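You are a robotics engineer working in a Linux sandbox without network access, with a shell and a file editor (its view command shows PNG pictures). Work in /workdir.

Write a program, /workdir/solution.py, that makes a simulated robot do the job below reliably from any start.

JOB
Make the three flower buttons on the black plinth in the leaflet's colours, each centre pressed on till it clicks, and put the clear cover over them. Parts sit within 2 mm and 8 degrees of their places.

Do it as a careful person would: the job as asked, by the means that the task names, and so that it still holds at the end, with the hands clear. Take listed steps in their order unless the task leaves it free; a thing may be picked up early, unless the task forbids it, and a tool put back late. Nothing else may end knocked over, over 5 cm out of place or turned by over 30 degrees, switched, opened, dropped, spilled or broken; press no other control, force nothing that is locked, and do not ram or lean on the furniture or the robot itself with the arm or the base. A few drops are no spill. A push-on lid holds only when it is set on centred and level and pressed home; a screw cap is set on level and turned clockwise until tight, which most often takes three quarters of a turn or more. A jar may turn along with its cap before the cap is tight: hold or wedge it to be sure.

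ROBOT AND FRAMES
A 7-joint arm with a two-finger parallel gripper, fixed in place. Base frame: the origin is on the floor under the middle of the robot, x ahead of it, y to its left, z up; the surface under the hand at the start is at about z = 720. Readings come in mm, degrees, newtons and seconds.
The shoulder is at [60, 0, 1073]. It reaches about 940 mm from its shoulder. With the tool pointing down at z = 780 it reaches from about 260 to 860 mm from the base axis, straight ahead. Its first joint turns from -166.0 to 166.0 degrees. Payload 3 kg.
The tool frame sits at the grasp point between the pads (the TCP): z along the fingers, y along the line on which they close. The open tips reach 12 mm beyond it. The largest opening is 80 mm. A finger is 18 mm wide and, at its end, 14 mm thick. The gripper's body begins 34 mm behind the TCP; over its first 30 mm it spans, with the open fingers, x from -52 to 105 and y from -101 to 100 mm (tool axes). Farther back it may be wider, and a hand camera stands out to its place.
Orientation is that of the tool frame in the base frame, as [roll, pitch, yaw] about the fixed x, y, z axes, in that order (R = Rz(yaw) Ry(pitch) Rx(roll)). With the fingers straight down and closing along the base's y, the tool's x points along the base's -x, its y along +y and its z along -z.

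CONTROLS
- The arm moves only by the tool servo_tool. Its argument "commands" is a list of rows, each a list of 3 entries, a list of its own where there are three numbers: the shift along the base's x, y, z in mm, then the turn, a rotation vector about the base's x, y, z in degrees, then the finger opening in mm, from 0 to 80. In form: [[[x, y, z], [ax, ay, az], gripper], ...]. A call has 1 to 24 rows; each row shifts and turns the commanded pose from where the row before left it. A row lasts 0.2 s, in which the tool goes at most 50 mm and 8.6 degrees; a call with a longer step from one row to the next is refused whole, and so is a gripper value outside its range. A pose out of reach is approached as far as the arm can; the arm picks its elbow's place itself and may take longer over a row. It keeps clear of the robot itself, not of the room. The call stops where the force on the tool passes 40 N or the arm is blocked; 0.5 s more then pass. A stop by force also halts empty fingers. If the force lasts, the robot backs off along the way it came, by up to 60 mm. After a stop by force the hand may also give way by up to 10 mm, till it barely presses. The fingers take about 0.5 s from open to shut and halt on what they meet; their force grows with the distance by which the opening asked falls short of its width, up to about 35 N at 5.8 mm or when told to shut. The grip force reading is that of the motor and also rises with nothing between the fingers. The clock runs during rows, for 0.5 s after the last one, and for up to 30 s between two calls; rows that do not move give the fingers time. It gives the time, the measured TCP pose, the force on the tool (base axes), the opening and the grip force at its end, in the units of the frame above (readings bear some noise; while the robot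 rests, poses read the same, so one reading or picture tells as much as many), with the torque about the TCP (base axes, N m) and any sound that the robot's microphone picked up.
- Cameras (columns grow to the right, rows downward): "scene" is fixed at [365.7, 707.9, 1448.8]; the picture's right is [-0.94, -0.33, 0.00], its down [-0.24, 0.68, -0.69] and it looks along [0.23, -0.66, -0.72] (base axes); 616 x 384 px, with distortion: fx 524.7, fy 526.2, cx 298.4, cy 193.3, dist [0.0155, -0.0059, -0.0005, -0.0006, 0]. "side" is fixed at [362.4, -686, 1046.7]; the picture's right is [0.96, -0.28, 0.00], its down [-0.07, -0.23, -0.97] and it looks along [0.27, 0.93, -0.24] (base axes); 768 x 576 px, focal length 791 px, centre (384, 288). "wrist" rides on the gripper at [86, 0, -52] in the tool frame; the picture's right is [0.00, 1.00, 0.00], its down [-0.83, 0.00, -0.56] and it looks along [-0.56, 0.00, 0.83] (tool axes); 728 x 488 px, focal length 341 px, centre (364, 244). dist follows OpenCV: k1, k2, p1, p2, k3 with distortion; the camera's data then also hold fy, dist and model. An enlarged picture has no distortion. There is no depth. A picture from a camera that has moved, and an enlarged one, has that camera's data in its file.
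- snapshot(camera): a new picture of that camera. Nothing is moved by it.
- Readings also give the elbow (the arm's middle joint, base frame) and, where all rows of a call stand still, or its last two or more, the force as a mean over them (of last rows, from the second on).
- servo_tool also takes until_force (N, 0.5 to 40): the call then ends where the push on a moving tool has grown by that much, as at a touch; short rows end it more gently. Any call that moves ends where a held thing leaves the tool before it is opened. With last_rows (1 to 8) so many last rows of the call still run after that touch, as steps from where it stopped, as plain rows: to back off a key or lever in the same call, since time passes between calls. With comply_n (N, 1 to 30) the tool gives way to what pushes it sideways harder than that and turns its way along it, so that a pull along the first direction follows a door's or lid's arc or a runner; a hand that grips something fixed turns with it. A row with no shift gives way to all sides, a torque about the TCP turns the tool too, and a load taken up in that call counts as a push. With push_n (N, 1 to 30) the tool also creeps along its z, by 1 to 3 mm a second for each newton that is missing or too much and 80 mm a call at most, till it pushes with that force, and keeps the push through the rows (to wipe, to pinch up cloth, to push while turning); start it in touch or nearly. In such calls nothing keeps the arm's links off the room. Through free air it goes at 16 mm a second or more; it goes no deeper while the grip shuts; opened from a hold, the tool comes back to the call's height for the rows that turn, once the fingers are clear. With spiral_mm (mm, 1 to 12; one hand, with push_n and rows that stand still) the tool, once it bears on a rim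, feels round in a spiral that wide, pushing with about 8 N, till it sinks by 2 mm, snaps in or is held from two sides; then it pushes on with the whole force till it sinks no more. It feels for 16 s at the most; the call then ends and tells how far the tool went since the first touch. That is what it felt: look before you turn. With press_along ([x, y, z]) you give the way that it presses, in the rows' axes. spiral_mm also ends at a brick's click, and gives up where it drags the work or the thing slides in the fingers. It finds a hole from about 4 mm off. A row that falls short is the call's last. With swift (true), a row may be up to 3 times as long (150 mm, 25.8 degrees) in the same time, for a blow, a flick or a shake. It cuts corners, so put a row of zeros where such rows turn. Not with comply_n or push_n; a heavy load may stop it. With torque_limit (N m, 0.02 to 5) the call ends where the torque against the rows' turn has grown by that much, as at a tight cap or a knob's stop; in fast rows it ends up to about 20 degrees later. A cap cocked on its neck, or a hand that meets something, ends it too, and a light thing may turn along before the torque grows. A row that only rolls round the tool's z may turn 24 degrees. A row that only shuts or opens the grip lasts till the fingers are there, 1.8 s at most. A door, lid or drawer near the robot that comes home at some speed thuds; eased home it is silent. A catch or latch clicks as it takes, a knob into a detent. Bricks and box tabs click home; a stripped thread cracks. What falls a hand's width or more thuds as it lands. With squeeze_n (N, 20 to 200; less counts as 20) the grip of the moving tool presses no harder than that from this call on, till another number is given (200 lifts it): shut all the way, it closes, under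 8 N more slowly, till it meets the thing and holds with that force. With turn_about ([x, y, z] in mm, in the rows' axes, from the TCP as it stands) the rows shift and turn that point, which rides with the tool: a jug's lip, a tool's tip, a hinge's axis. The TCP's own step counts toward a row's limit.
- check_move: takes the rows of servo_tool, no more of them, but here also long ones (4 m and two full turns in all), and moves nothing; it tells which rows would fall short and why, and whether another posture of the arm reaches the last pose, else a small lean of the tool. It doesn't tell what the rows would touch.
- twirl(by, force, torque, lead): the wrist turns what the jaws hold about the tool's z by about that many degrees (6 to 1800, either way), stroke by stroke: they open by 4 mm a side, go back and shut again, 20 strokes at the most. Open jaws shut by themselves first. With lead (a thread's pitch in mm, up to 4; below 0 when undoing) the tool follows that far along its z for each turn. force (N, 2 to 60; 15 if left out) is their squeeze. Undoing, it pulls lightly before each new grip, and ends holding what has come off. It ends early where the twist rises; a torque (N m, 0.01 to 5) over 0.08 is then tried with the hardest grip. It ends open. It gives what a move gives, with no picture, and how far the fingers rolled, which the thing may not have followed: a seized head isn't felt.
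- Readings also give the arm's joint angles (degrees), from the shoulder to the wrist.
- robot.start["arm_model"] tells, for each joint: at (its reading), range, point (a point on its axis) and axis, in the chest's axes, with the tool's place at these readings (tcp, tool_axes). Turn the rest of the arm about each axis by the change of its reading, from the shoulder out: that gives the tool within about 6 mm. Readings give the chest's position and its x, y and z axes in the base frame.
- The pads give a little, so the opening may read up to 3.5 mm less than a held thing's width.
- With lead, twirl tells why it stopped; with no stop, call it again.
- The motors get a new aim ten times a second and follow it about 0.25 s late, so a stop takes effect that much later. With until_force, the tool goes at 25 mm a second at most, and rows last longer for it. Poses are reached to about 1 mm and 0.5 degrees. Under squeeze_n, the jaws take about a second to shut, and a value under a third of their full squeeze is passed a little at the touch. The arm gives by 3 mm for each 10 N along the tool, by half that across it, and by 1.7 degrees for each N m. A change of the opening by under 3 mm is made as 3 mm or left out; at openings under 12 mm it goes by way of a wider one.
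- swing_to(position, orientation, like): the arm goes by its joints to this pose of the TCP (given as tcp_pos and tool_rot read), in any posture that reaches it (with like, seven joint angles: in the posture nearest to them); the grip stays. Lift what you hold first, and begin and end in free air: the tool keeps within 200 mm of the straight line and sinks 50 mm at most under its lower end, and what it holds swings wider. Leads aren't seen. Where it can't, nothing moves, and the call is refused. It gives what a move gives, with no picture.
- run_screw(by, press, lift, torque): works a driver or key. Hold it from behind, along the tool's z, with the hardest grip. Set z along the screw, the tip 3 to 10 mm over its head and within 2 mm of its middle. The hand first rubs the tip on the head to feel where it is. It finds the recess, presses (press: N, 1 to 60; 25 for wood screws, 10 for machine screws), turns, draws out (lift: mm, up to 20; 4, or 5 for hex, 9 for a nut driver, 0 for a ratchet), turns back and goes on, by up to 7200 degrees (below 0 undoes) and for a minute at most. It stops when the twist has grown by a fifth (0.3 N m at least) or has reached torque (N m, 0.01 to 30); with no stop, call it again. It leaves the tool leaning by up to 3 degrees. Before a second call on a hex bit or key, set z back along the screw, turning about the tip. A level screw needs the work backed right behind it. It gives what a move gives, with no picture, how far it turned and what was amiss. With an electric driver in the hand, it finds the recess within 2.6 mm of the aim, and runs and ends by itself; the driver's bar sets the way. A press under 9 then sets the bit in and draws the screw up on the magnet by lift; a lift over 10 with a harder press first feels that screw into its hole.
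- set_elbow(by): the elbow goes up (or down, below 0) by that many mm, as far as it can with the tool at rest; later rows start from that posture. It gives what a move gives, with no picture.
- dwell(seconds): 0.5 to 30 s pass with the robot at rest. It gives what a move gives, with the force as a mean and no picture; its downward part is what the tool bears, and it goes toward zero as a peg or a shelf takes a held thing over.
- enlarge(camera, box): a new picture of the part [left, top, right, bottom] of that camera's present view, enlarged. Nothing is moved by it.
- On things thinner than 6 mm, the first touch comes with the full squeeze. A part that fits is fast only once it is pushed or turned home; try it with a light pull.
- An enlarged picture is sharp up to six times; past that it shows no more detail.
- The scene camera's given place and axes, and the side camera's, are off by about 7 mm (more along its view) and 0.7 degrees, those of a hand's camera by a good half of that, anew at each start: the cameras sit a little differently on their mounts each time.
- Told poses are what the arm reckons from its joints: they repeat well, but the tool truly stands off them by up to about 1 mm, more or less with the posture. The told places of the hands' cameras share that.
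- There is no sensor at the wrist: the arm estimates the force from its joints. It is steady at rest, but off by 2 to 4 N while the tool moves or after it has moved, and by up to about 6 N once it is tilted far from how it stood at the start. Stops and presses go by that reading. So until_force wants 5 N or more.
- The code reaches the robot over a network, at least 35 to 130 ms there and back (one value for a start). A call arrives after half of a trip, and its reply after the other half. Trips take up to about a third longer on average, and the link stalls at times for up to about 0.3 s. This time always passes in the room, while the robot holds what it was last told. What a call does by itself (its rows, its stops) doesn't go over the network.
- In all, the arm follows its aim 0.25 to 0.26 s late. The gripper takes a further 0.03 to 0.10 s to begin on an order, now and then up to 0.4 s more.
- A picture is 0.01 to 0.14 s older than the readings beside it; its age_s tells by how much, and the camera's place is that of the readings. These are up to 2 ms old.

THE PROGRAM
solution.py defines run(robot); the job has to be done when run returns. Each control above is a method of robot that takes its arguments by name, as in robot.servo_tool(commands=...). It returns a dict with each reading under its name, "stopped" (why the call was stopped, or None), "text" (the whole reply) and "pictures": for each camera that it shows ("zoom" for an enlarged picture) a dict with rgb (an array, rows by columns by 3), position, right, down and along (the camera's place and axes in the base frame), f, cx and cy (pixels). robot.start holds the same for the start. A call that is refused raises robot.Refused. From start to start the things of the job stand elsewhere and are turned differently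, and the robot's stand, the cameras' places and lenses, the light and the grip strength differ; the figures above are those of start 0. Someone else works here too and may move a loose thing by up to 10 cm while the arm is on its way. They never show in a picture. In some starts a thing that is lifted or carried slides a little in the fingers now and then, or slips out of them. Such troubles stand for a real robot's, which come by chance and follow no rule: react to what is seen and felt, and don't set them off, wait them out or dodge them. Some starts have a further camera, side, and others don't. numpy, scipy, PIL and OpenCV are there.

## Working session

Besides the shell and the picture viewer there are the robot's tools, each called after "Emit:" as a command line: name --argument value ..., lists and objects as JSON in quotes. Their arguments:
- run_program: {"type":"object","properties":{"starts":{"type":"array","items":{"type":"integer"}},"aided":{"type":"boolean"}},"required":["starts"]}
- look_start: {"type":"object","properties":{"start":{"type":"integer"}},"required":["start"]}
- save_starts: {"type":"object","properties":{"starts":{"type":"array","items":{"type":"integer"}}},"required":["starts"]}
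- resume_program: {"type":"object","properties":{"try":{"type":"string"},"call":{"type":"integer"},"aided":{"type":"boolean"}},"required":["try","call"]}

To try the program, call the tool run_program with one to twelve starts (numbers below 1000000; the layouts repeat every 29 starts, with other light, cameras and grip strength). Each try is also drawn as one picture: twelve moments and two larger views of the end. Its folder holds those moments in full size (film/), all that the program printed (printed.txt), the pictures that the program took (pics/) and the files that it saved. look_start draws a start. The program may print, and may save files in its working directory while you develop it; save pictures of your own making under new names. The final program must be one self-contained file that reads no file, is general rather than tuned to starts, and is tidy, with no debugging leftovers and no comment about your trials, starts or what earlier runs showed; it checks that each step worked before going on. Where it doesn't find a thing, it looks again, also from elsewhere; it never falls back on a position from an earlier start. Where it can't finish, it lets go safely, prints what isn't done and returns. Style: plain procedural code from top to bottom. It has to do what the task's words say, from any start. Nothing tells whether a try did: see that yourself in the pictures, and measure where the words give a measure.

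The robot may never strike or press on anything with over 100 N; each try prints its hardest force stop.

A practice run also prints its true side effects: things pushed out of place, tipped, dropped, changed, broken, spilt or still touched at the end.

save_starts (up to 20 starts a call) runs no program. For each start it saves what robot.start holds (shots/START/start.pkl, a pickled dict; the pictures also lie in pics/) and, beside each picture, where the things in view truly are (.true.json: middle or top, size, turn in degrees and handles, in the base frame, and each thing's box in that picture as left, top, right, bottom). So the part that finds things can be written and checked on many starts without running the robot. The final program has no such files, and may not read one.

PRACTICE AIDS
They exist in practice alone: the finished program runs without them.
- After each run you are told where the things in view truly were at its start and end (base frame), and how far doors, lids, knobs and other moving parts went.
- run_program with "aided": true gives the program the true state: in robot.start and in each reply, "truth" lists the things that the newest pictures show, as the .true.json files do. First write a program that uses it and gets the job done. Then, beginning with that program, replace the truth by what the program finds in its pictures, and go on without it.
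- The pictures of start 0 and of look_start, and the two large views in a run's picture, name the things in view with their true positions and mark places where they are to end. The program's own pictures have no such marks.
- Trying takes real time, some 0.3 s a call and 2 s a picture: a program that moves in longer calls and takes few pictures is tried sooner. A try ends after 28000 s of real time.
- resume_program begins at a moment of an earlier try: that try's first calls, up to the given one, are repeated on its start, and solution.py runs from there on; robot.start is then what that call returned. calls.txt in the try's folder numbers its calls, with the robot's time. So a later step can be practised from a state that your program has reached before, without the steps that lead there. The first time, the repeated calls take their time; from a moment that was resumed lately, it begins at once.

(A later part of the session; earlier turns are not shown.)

View /workdir/dev/m.png

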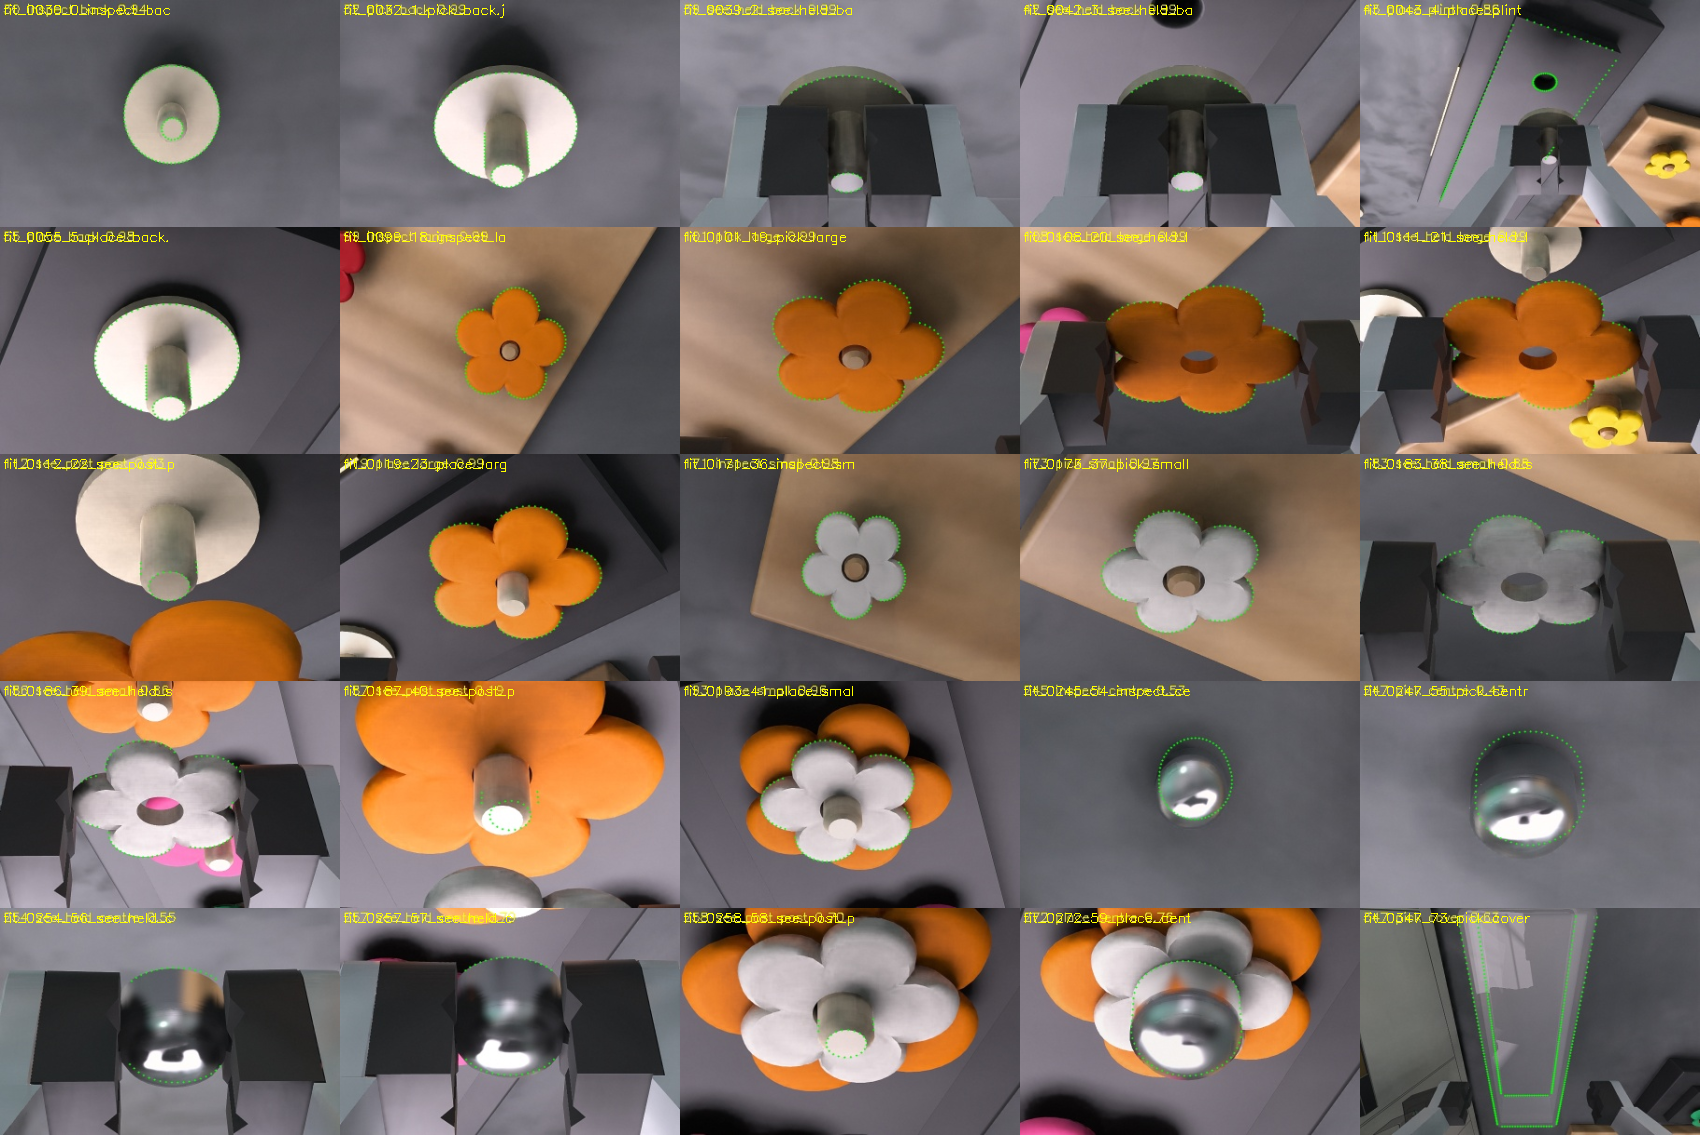

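```bash
cd /workdir; ls dev; cat dev/build.sh; cat dev/p1_geom.py dev/p2_vision.py
```

```text
aided.py
base.py
build.sh
cal1.py
cams.py
debug.py
m.png
m2.png
m3.png
m4.png
meas1.py
meas2.py
mont.py
off.py
p1_geom.py
p2_vision.py
p3_motion.py
p5_job.py
summ.py
summ2.py
t1.py
tile.py
util.py
#!/bin/bash
cd /workdir/dev
case $1 in
 aided) cat p1_*.py p2_*.py p3_*.py aided.py p5_*.py debug.py > ../solution.py;;
 debug) cat p[1-5]_*.py debug.py > ../solution.py;;
 final) cat p[1-5]_*.py > ../solution.py;;
esac
[ -n "$2" ] && cat $2 >> ../solution.py
python3 -m py_compile ../solution.py && wc -l ../solution.py
"""Make three flower buttons on the plinth as the leaflet shows and put the clear cover over them.

Lengths are in mm and angles in degrees. A pose is a 4 x 4 matrix into the base frame.
"""
import cv2
import numpy as np
from scipy.ndimage import gaussian_filter1d
from scipy.optimize import least_squares
from scipy.spatial.transform import Rotation

TABLE = 720.0

# The plinth's frame: origin in the mouth of the middle hole, x along the row, the label on the -y side.
PLINTH_TOP = 27.0
SEATS = (-55.0, 0.0, 55.0)
STEP = (83.5, 24.5, 6.0)
BASE = (100.0, 40.0)
HOLE_RADIUS = 5.6

# A back's origin is the middle of its disc's upper face, a ring's its middle (a petal along x),
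# a centre's the middle of its underside and the cover's the middle of its top.
DISC_RADIUS, POST_RADIUS, POST_HEIGHT, SHANK_RADIUS, BACK_FOOT = 12.0, 3.5, 11.0, 4.9, 9.0
TIPPED = 38.0
PETALS = {"large": (12.35, 8.65), "small": (8.9, 6.1)}
RING_ON_PEG = 22.5
CENTRE_PROFILE = ((7.5, 0.0), (7.5, 6.2), (7.1, 7.4), (6.1, 8.5), (4.4, 9.4), (2.3, 9.9), (0.1, 10.0))
COVER = (87.5, 28.5, 34.0)

TIP = 12.0
SHOULDER = np.array([60.0, 0.0, 1073.0])

state = {}


# ---------------------------------------------------------------- geometry

def shift(x=0.0, y=0.0, z=0.0):
    pose = np.eye(4)
    pose[:3, 3] = x, y, z
    return pose


def turn(x=0.0, y=0.0, z=0.0):
    """The pose of a rotation vector."""
    pose = np.eye(4)
    pose[:3, :3] = Rotation.from_rotvec([x, y, z], degrees=True).as_matrix()
    return pose


def inverse(pose):
    return np.linalg.inv(pose)


def apply(pose, points):
    return np.asarray(points, float) @ pose[:3, :3].T + pose[:3, 3]


def nudged(pose, change):
    """The pose shifted by change[:3] and turned about its own origin by change[3:], in base axes."""
    result = turn(*change[3:]) @ pose
    result[:3, 3] = pose[:3, 3] + change[:3]
    return result


def difference(start, end):
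    """The change that nudges one pose into another."""
    rotation = Rotation.from_matrix(end[:3, :3] @ start[:3, :3].T).as_rotvec(degrees=True)
    return np.r_[end[:3, 3] - start[:3, 3], rotation]


def direction(angle):
    angle = np.radians(angle)
    return np.stack([np.cos(angle), np.sin(angle), np.zeros_like(angle)], -1)


def bearing(vector):
    return float(np.degrees(np.arctan2(vector[1], vector[0])))


def wrapped(angle, period=360.0):
    return (angle + period / 2) % period - period / 2


def unit(vectors):
    return vectors / (np.linalg.norm(vectors, axis=-1, keepdims=True) + 1e-12)


def apart(a, b):
    """The level distance between two poses."""
    return float(np.linalg.norm(a[:2, 3] - b[:2, 3]))


def tilt_of(pose):
    return float(np.degrees(np.arccos(np.clip(abs(pose[2, 2]), 0, 1))))


def lean_onto(axis):
    """The rotation vector that takes the vertical onto this axis."""
    normal = np.cross([0.0, 0.0, 1.0], axis)
    return unit(normal) * np.degrees(np.arctan2(np.linalg.norm(normal), axis[2]))


def tool_pose(place, heading, lean=(0.0, 0.0, 0.0)):
    """Fingers down with the hand camera looking toward the heading, then leant."""
    return shift(*place) @ turn(*lean) @ turn(z=heading) @ turn(y=180.0)


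def tool_angles(pose):
    """Heading and lean of a tool pose, the heading counted within the wrist's range."""
    lean = lean_onto(-pose[:3, 2])
    heading = bearing(-(turn(*-lean) @ pose)[:3, 0])
    middle = bearing(pose[:3, 3]) + 45.0
    return middle + wrapped(heading - middle), lean


# ---------------------------------------------------------------- pictures

def told_pose(picture):
    pose = shift(*picture["position"])
    axes = np.column_stack([picture["right"], picture["down"], picture["along"]])
    pose[:3, :3] = Rotation.from_matrix(axes).as_matrix()
    return pose


def mount_pose(error):
    return shift(*error[:3]) @ turn(*error[3:])


def hand_view(picture):
    """A picture of the hand camera, with the camera's true pose and the fingers that stand in it."""
    told = told_pose(picture)
    return {"rgb": np.ascontiguousarray(picture["rgb"]), "told": told, "pose": told @ state["mount"],
            "f": picture["f"], "middle": np.array([picture["cx"], picture["cy"]]) - 0.5,
            "tool": state["tool"], "opening": state["opening"]}


def project(view, points):
    local = (np.asarray(points, float) - view["pose"][:3, 3]) @ view["pose"][:3, :3]
    return view["middle"] + view["f"] * local[..., :2] / np.maximum(local[..., 2:], 1.0)


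def pixels_per_mm(view, point):
    return view["f"] / max((point - view["pose"][:3, 3]) @ view["pose"][:3, 2], 1.0)


def sample(image, pixels):
    """The image at these pixels, which may have any shape."""
    flat = pixels.reshape(-1, 2).astype(np.float32)
    padded = np.resize(flat, (-(-len(flat) // 1024), 1024, 2))
    values = cv2.remap(image, padded, None, cv2.INTER_LINEAR, borderMode=cv2.BORDER_REPLICATE)
    return values.reshape(-1, *image.shape[2:])[:len(flat)].reshape(pixels.shape[:-1] + image.shape[2:])


def finger_boxes(opening):
    """Boxes (low corner, high corner) in the tool frame that the fingers fill."""
    inner = opening / 2
    one = [((-9, inner, -8), (9, inner + 14.5, 7.5)), ((-6.5, inner, 7.5), (6.5, inner + 14.5, TIP)),
           ((-10, inner + 9, -18), (10, inner + 21, -8)), ((-11, inner + 12, -34), (11, inner + 27, -18))]
    other = [((low[0], -high[1], low[2]), (high[0], -low[1], high[2])) for low, high in one]
    return np.array(one + other, float)


def in_sight(view, points, margin=0.8):
    """Which points lie in the picture and are not behind a finger."""
    pixels = project(view, points)
    rows, columns = view["rgb"].shape[:2]
    seen = (pixels > 3).all(-1) & (pixels < [columns - 4, rows - 4]).all(-1)
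    into_tool = inverse(view["tool"])
    eye = apply(into_tool, view["pose"][:3, 3])
    rays = apply(into_tool, points) - eye + 1e-9
    for low, high in finger_boxes(view["opening"]):
        a, b = (low - margin - eye) / rays, (high + margin - eye) / rays
        enter, leave = np.minimum(a, b).max(-1), np.maximum(a, b).min(-1)
        seen &= ~((enter < leave) & (enter < 1.0))
    return seen


def tones(view, kind):
    """Log brightness and two colour shares, weighted for the edges of this kind of thing."""
    if "tones" not in view:
        rgb = cv2.GaussianBlur(view["rgb"].astype(np.float32), (0, 0), 0.8) + 10.0
        total = rgb.sum(2)
        view["tones"] = np.dstack([np.log(total), (rgb[..., 0] - rgb[..., 1]) / total,
                                   (rgb[..., 1] - rgb[..., 2]) / total])
    weights = (0.35, 4.0, 4.0) if kind in PETALS else (1.0, 1.5, 1.5)
    return view["tones"] * np.float32(weights)


def edge_field(image, blur, faint):
    """Per pixel the doubled angle of the edge's normal as a vector, near 1 long where the edge is clear."""
    smooth = cv2.GaussianBlur(image, (0, 0), blur)
    gx, gy = (cv2.Sobel(smooth, cv2.CV_32F, a, 1 - a, scale=blur / 8).reshape(*image.shape[:2], -1) for a in (1, 0))
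    xx, yy, xy = (gx * gx).sum(2), (gy * gy).sum(2), (gx * gy).sum(2)
    return np.dstack([xx - yy, 2 * xy]) / (xx + yy + faint ** 2)[..., None]


def doubled(normals):
    return np.stack([normals[..., 0] ** 2 - normals[..., 1] ** 2, 2 * normals[..., 0] * normals[..., 1]], -1)


# ---------------------------------------------------------------- outlines of the things
# Each gives, in the thing's frame and for an eye in that frame, rows of:
# a point on an edge, the edge's direction, and +1, -1 or 0 where its left is brighter, darker or either.

def circle(radius, z, count, sign=0.0, x=0.0):
    angles = np.arange(count) * 360.0 / count
    return np.c_[radius * direction(angles) + [x, 0, z], direction(angles + 90), np.full(count, sign)]


def line(start, end, spacing, sign=0.0, trim=0.0):
    start, end = np.array(start, float), np.array(end, float)
    length = np.linalg.norm(end - start)
    count = max(int(round((length - 2 * trim) / spacing)), 1)
    along = trim + (np.arange(count) + 0.5) / count * (length - 2 * trim)
    way = unit(end - start)
    return np.c_[start + along[:, None] * way, np.tile(way, (count, 1)), np.full(count, sign)]


def rectangle(half_x, half_y, z, spacing, trim=3.0):
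    corners = [(half_x, -half_y, z), (half_x, half_y, z), (-half_x, half_y, z), (-half_x, -half_y, z)]
    return np.vstack([line(corners[i], corners[(i + 1) % 4], spacing, trim=trim) for i in range(4)])


def behind_cylinder(points, eye, radius, low, high):
    """Which points an upright cylinder about the z axis hides from the eye."""
    rays = eye - points
    heights = np.linspace(low, high, 8)[:, None]
    part = (heights - points[:, 2]) / np.where(abs(rays[:, 2]) < 1e-6, 1e-6, rays[:, 2])
    crossing = points[:, :2] + part[..., None] * rays[:, :2]
    return ((part > 0) & (np.linalg.norm(crossing, axis=-1) < radius)).any(0)


def post_outline(eye, bare_from):
    side = POST_RADIUS * direction(bearing(eye) + 90.0)
    edges = [circle(2.5, POST_HEIGHT, 20, 1.0)]
    if np.hypot(*eye[:2]) > 0.4 * abs(eye[2]):
        edges += [line(s * side + [0, 0, bare_from + 0.5], s * side + [0, 0, POST_HEIGHT - 1.8], 0.8) for s in (1, -1)]
    return np.vstack(edges)


def back_outline(eye):
    if eye[2] < 0:
        rim = circle(DISC_RADIUS, -2.0, 72, -1.0)
        rim = rim[~behind_cylinder(rim[:, :3], eye, SHANK_RADIUS + 0.7, -BACK_FOOT, -2.5)]
        return np.vstack([rim, circle(SHANK_RADIUS - 0.6, -BACK_FOOT, 20)])
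    rim = circle(DISC_RADIUS, 0.0, 72, 1.0)
    rim = rim[~behind_cylinder(rim[:, :3], eye, POST_RADIUS + 0.7, 0.5, POST_HEIGHT)]
    return np.vstack([rim, post_outline(eye, 0.0)])


def ring_outline(eye, kind):
    offset, radius = PETALS[kind]
    rounding = 1.4
    petals = np.repeat(np.arange(5) * 72.0, 17)
    angles = petals + np.tile(np.linspace(-72, 72, 17), 5)
    spine = offset * direction(petals) + (radius - rounding) * direction(angles)
    along = direction(angles + 90)
    outward = unit(np.cross(along, eye - spine)) * np.sign(eye[2])
    return np.c_[spine + rounding * outward, along, np.zeros(len(spine))]


def centre_outline(eye):
    surface = np.vstack([circle(radius, z, 48)[:, :3] for radius, z in CENTRE_PROFILE])
    ahead = unit(np.array([0, 0, 5.0]) - eye)
    right = unit(np.cross(ahead, [0.3, 0.2, 1.0]))
    rays = surface - eye
    flat = 100 * np.c_[rays @ right, rays @ np.cross(ahead, right)] / (rays @ ahead)[:, None]
    order = cv2.convexHull(flat.astype(np.float32), returnPoints=False)[:, 0]
    order = np.r_[order, order[0]]
    run = np.r_[0, np.cumsum(np.linalg.norm(np.diff(flat[order], axis=0), axis=1))]
    steps = np.linspace(0, run[-1], 64, endpoint=False)
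    points = np.column_stack([np.interp(steps, run, surface[order, axis]) for axis in range(3)])
    return np.c_[points, unit(np.roll(points, -1, 0) - np.roll(points, 1, 0)), np.zeros(len(points))]


def plinth_outline(eye):
    """The step's upper edges and the holes, without what the parts already set on it hide."""
    edges = [rectangle(STEP[0], STEP[1], 0.0, 3.0)]
    edges += [circle(HOLE_RADIUS, 0.0, 36, -1.0, x) for x, stack in zip(SEATS, state["stacks"]) if not stack]
    edges = np.vstack(edges)
    for x, stack in zip(SEATS, state["stacks"]):
        for radius, top in ((13.0, 2.0), (22.0, 5.0), (16.0, 8.0), (8.5, 18.0))[:len(stack)]:
            edges = edges[~behind_cylinder(edges[:, :3] - [x, 0, 0], eye - [x, 0, 0], radius, 0.1, top)]
    return edges


def cover_outline(eye):
    half_x, half_y, height = COVER
    edges = [rectangle(half_x, half_y, 0.0, 2.5), rectangle(half_x, half_y, -height, 2.5)]
    return np.vstack(edges)


def outline(kind, eye):
    if kind in PETALS:
        return ring_outline(eye, kind)
    if kind == "post":
        return post_outline(eye, 6.0)
    return {"back": back_outline, "centre": centre_outline, "plinth": plinth_outline, "cover": cover_outline}[kind](eye)


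def visible_outline(view, kind, pose):
    """Points of the thing's outline that the view shows: own frame, pixels, pixel normals and signs."""
    edges = outline(kind, apply(inverse(pose), view["pose"][:3, 3]))
    edges = edges[in_sight(view, apply(pose, edges[:, :3]))]
    pixels = project(view, apply(pose, edges[:, :3]))
    along = unit(project(view, apply(pose, edges[:, :3] + 0.1 * edges[:, 3:6])) - pixels)
    return edges[:, :3], pixels, np.c_[along[:, 1], -along[:, 0]], edges[:, 6]


# ---------------------------------------------------------------- fitting outlines to pictures

def field_of(view, kind, point, blur):
    blur = round(max(blur * pixels_per_mm(view, point), 1.0) * 2) / 2
    key = ("field", kind in PETALS, blur)
    if key not in view:
        view[key] = edge_field(tones(view, kind), blur, 0.012)
    return view[key]


def agreement(views, kind, pose):
    """From 0 to 1: how well the pictures' edges run along the thing's outline."""
    votes = []
    for view in views:
        _, pixels, normals, _ = visible_outline(view, kind, pose)
        if len(pixels):
            votes.append((sample(field_of(view, kind, pose[:3, 3], 0.15), pixels) * doubled(normals)).sum(1))
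    votes = np.concatenate(votes) if votes else np.zeros(0)
    return float(votes.sum() / max(len(votes), 20))


def best_shift(views, kind, pose, span, step=0.5):
    """The level shift within the span at which the outline meets most edges: (score, pose)."""
    offsets = np.arange(-span, span + 0.01, step)
    grid = np.stack(np.meshgrid(offsets, offsets, [0.0]), -1).reshape(-1, 3)
    total, count = np.zeros(len(grid)), 0
    for view in views:
        points, _, normals, _ = visible_outline(view, kind, pose)
        if len(points):
            pixels = project(view, apply(pose, points)[None] + grid[:, None])
            total += (sample(field_of(view, kind, pose[:3, 3], 0.7 * step), pixels) * doubled(normals)).sum((1, 2))
            count += len(points)
    best = int(np.argmax(total))
    return total[best] / max(count, 20), shift(*grid[best]) @ pose


def find_edges(view, kind, pose, reach):
    """The picture's edges within reach of the outline: own points, found pixels, normals, px per mm, weights."""
    points, pixels, normals, signs = visible_outline(view, kind, pose)
    scale = pixels_per_mm(view, pose[:3, 3])
    if not len(points):
        return points, pixels, normals, scale, signs
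    reach = max(reach * scale, 2.5)
    across = np.linspace(-1.25, 1.25, 51) * reach
    along = np.linspace(-1, 1, 5) * max(0.3 * scale, 1.0)
    spots = (pixels[:, None, None] + across[None, :, None, None] * normals[:, None, None]
             + along[None, None, :, None] * (normals[:, ::-1] * [1, -1])[:, None, None])
    spacing = across[1] - across[0]
    blur = max(1.0, 0.08 * scale, 0.08 * reach) / spacing
    slope = gaussian_filter1d(sample(tones(view, kind), spots).mean(2), blur, axis=1, order=1, mode="nearest") * blur
    strength = np.linalg.norm(slope, axis=2) * (signs[:, None] * slope[..., 0] >= 0)
    peaks = np.zeros_like(strength)
    peaks[:, 1:-1] = strength[:, 1:-1] * (strength[:, 1:-1] >= np.maximum(strength[:, :-2], strength[:, 2:]))
    index = np.clip(np.argmax(peaks * np.exp(-(across / reach) ** 2), 1), 1, len(across) - 2)
    before, peak, after = (strength[np.arange(len(index)), index + k] for k in (-1, 0, 1))
    fine = np.clip(0.5 * (after - before) / np.maximum(2 * peak - before - after, 1e-9), -0.5, 0.5)
    weights = peak ** 2 / (peak ** 2 + 0.012 ** 2) * (index > 1)
    return points, pixels + normals * (across[index] + fine * spacing)[:, None], normals, scale, weights


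def edge_misses(view, pose, edges):
    points, pixels, normals, scale, _ = edges
    return ((project(view, apply(pose, points)) - pixels) * normals).sum(1) / scale


def fit(views, kind, pose, slack, reaches=(1.5, 0.8, 0.5, 0.4), prior=None):
    """The pose at which the outline lies on the edges. The slack says how far it may be from the prior."""
    prior = pose if prior is None else prior
    slack = np.array(slack, float)
    for reach in reaches:
        edges = [find_edges(view, kind, pose, reach) for view in views]
        weights = np.concatenate([e[4] for e in edges])
        for _ in range(4):
            trials = [pose] + [nudged(pose, 0.01 * row) for row in np.eye(6)]
            misses = np.array([np.concatenate([edge_misses(v, trial, e) for v, e in zip(views, edges)]) for trial in trials])
            slopes = (misses[1:] - misses[0]) / 0.01
            trust = weights / (1 + (misses[0] / (0.3 * reach)) ** 2) ** 2 / 0.3 ** 2
            normal = (slopes * trust) @ slopes.T + np.diag(slack ** -2)
            pull = (slopes * trust) @ misses[0] + difference(prior, pose) / slack ** 2
            pose = nudged(pose, -np.linalg.solve(normal, pull))
    return pose


def best_fit(views, kind, guesses, span, slack, step=0.5):
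    """Try each guess within the span and fit the most promising ones: (agreement, pose)."""
    ranked = sorted((best_shift(views, kind, guess, span, step) for guess in guesses), key=lambda pair: -pair[0])
    poses = [fit(views, kind, pose, slack) for score, pose in ranked[:3] if score >= 0.75 * ranked[0][0]] or [guesses[0]]
    return max(((agreement(views, kind, pose), pose) for pose in poses), key=lambda pair: pair[0])


def solve_mount(views, plinth, height):
    """The hand camera's error on its mount and the plinth's pose, from views of it at a known height."""
    error, misses = np.zeros(6), np.zeros(1)
    poses = [best_fit([view], "plinth", [plinth @ turn(z=a) for a in (-2, -1, 0, 1, 2)], 14,
                      (5, 5, 4, 0.5, 0.5, 2), 1.0)[1] for view in views]
    for reach in (0.8, 0.6, 0.5):
        edges = [find_edges(view, "plinth", pose, reach) for view, pose in zip(views, poses)]

        def residuals(values):
            mount, pose = mount_pose(values[:6]), nudged(plinth, values[6:])
            rows = [edge_misses({**v, "pose": v["told"] @ mount}, pose, e) * np.sqrt(e[4]) for v, e in zip(views, edges)]
            priors = np.r_[values[:3] / 4.0, values[3:6] / 0.5, (pose[2, 3] - height) / 0.01, lean_onto(pose[:3, 2])[:2] / 0.05]
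            return np.concatenate(rows + [0.2 * priors])

        solution = least_squares(residuals, np.r_[error, 0, 0, height - plinth[2, 3], 0, 0, 0], loss="soft_l1", f_scale=0.2)
        error, plinth, misses = solution.x[:6], nudged(plinth, solution.x[6:]), solution.fun
        for view in views:
            view["pose"] = view["told"] @ mount_pose(error)
        poses = [fit([view], "plinth", plinth, (1, 1, 0.3, 0.1, 0.1, 0.3)) for view in views]
    return error, plinth, max(apart(pose, plinth) for pose in poses)
```

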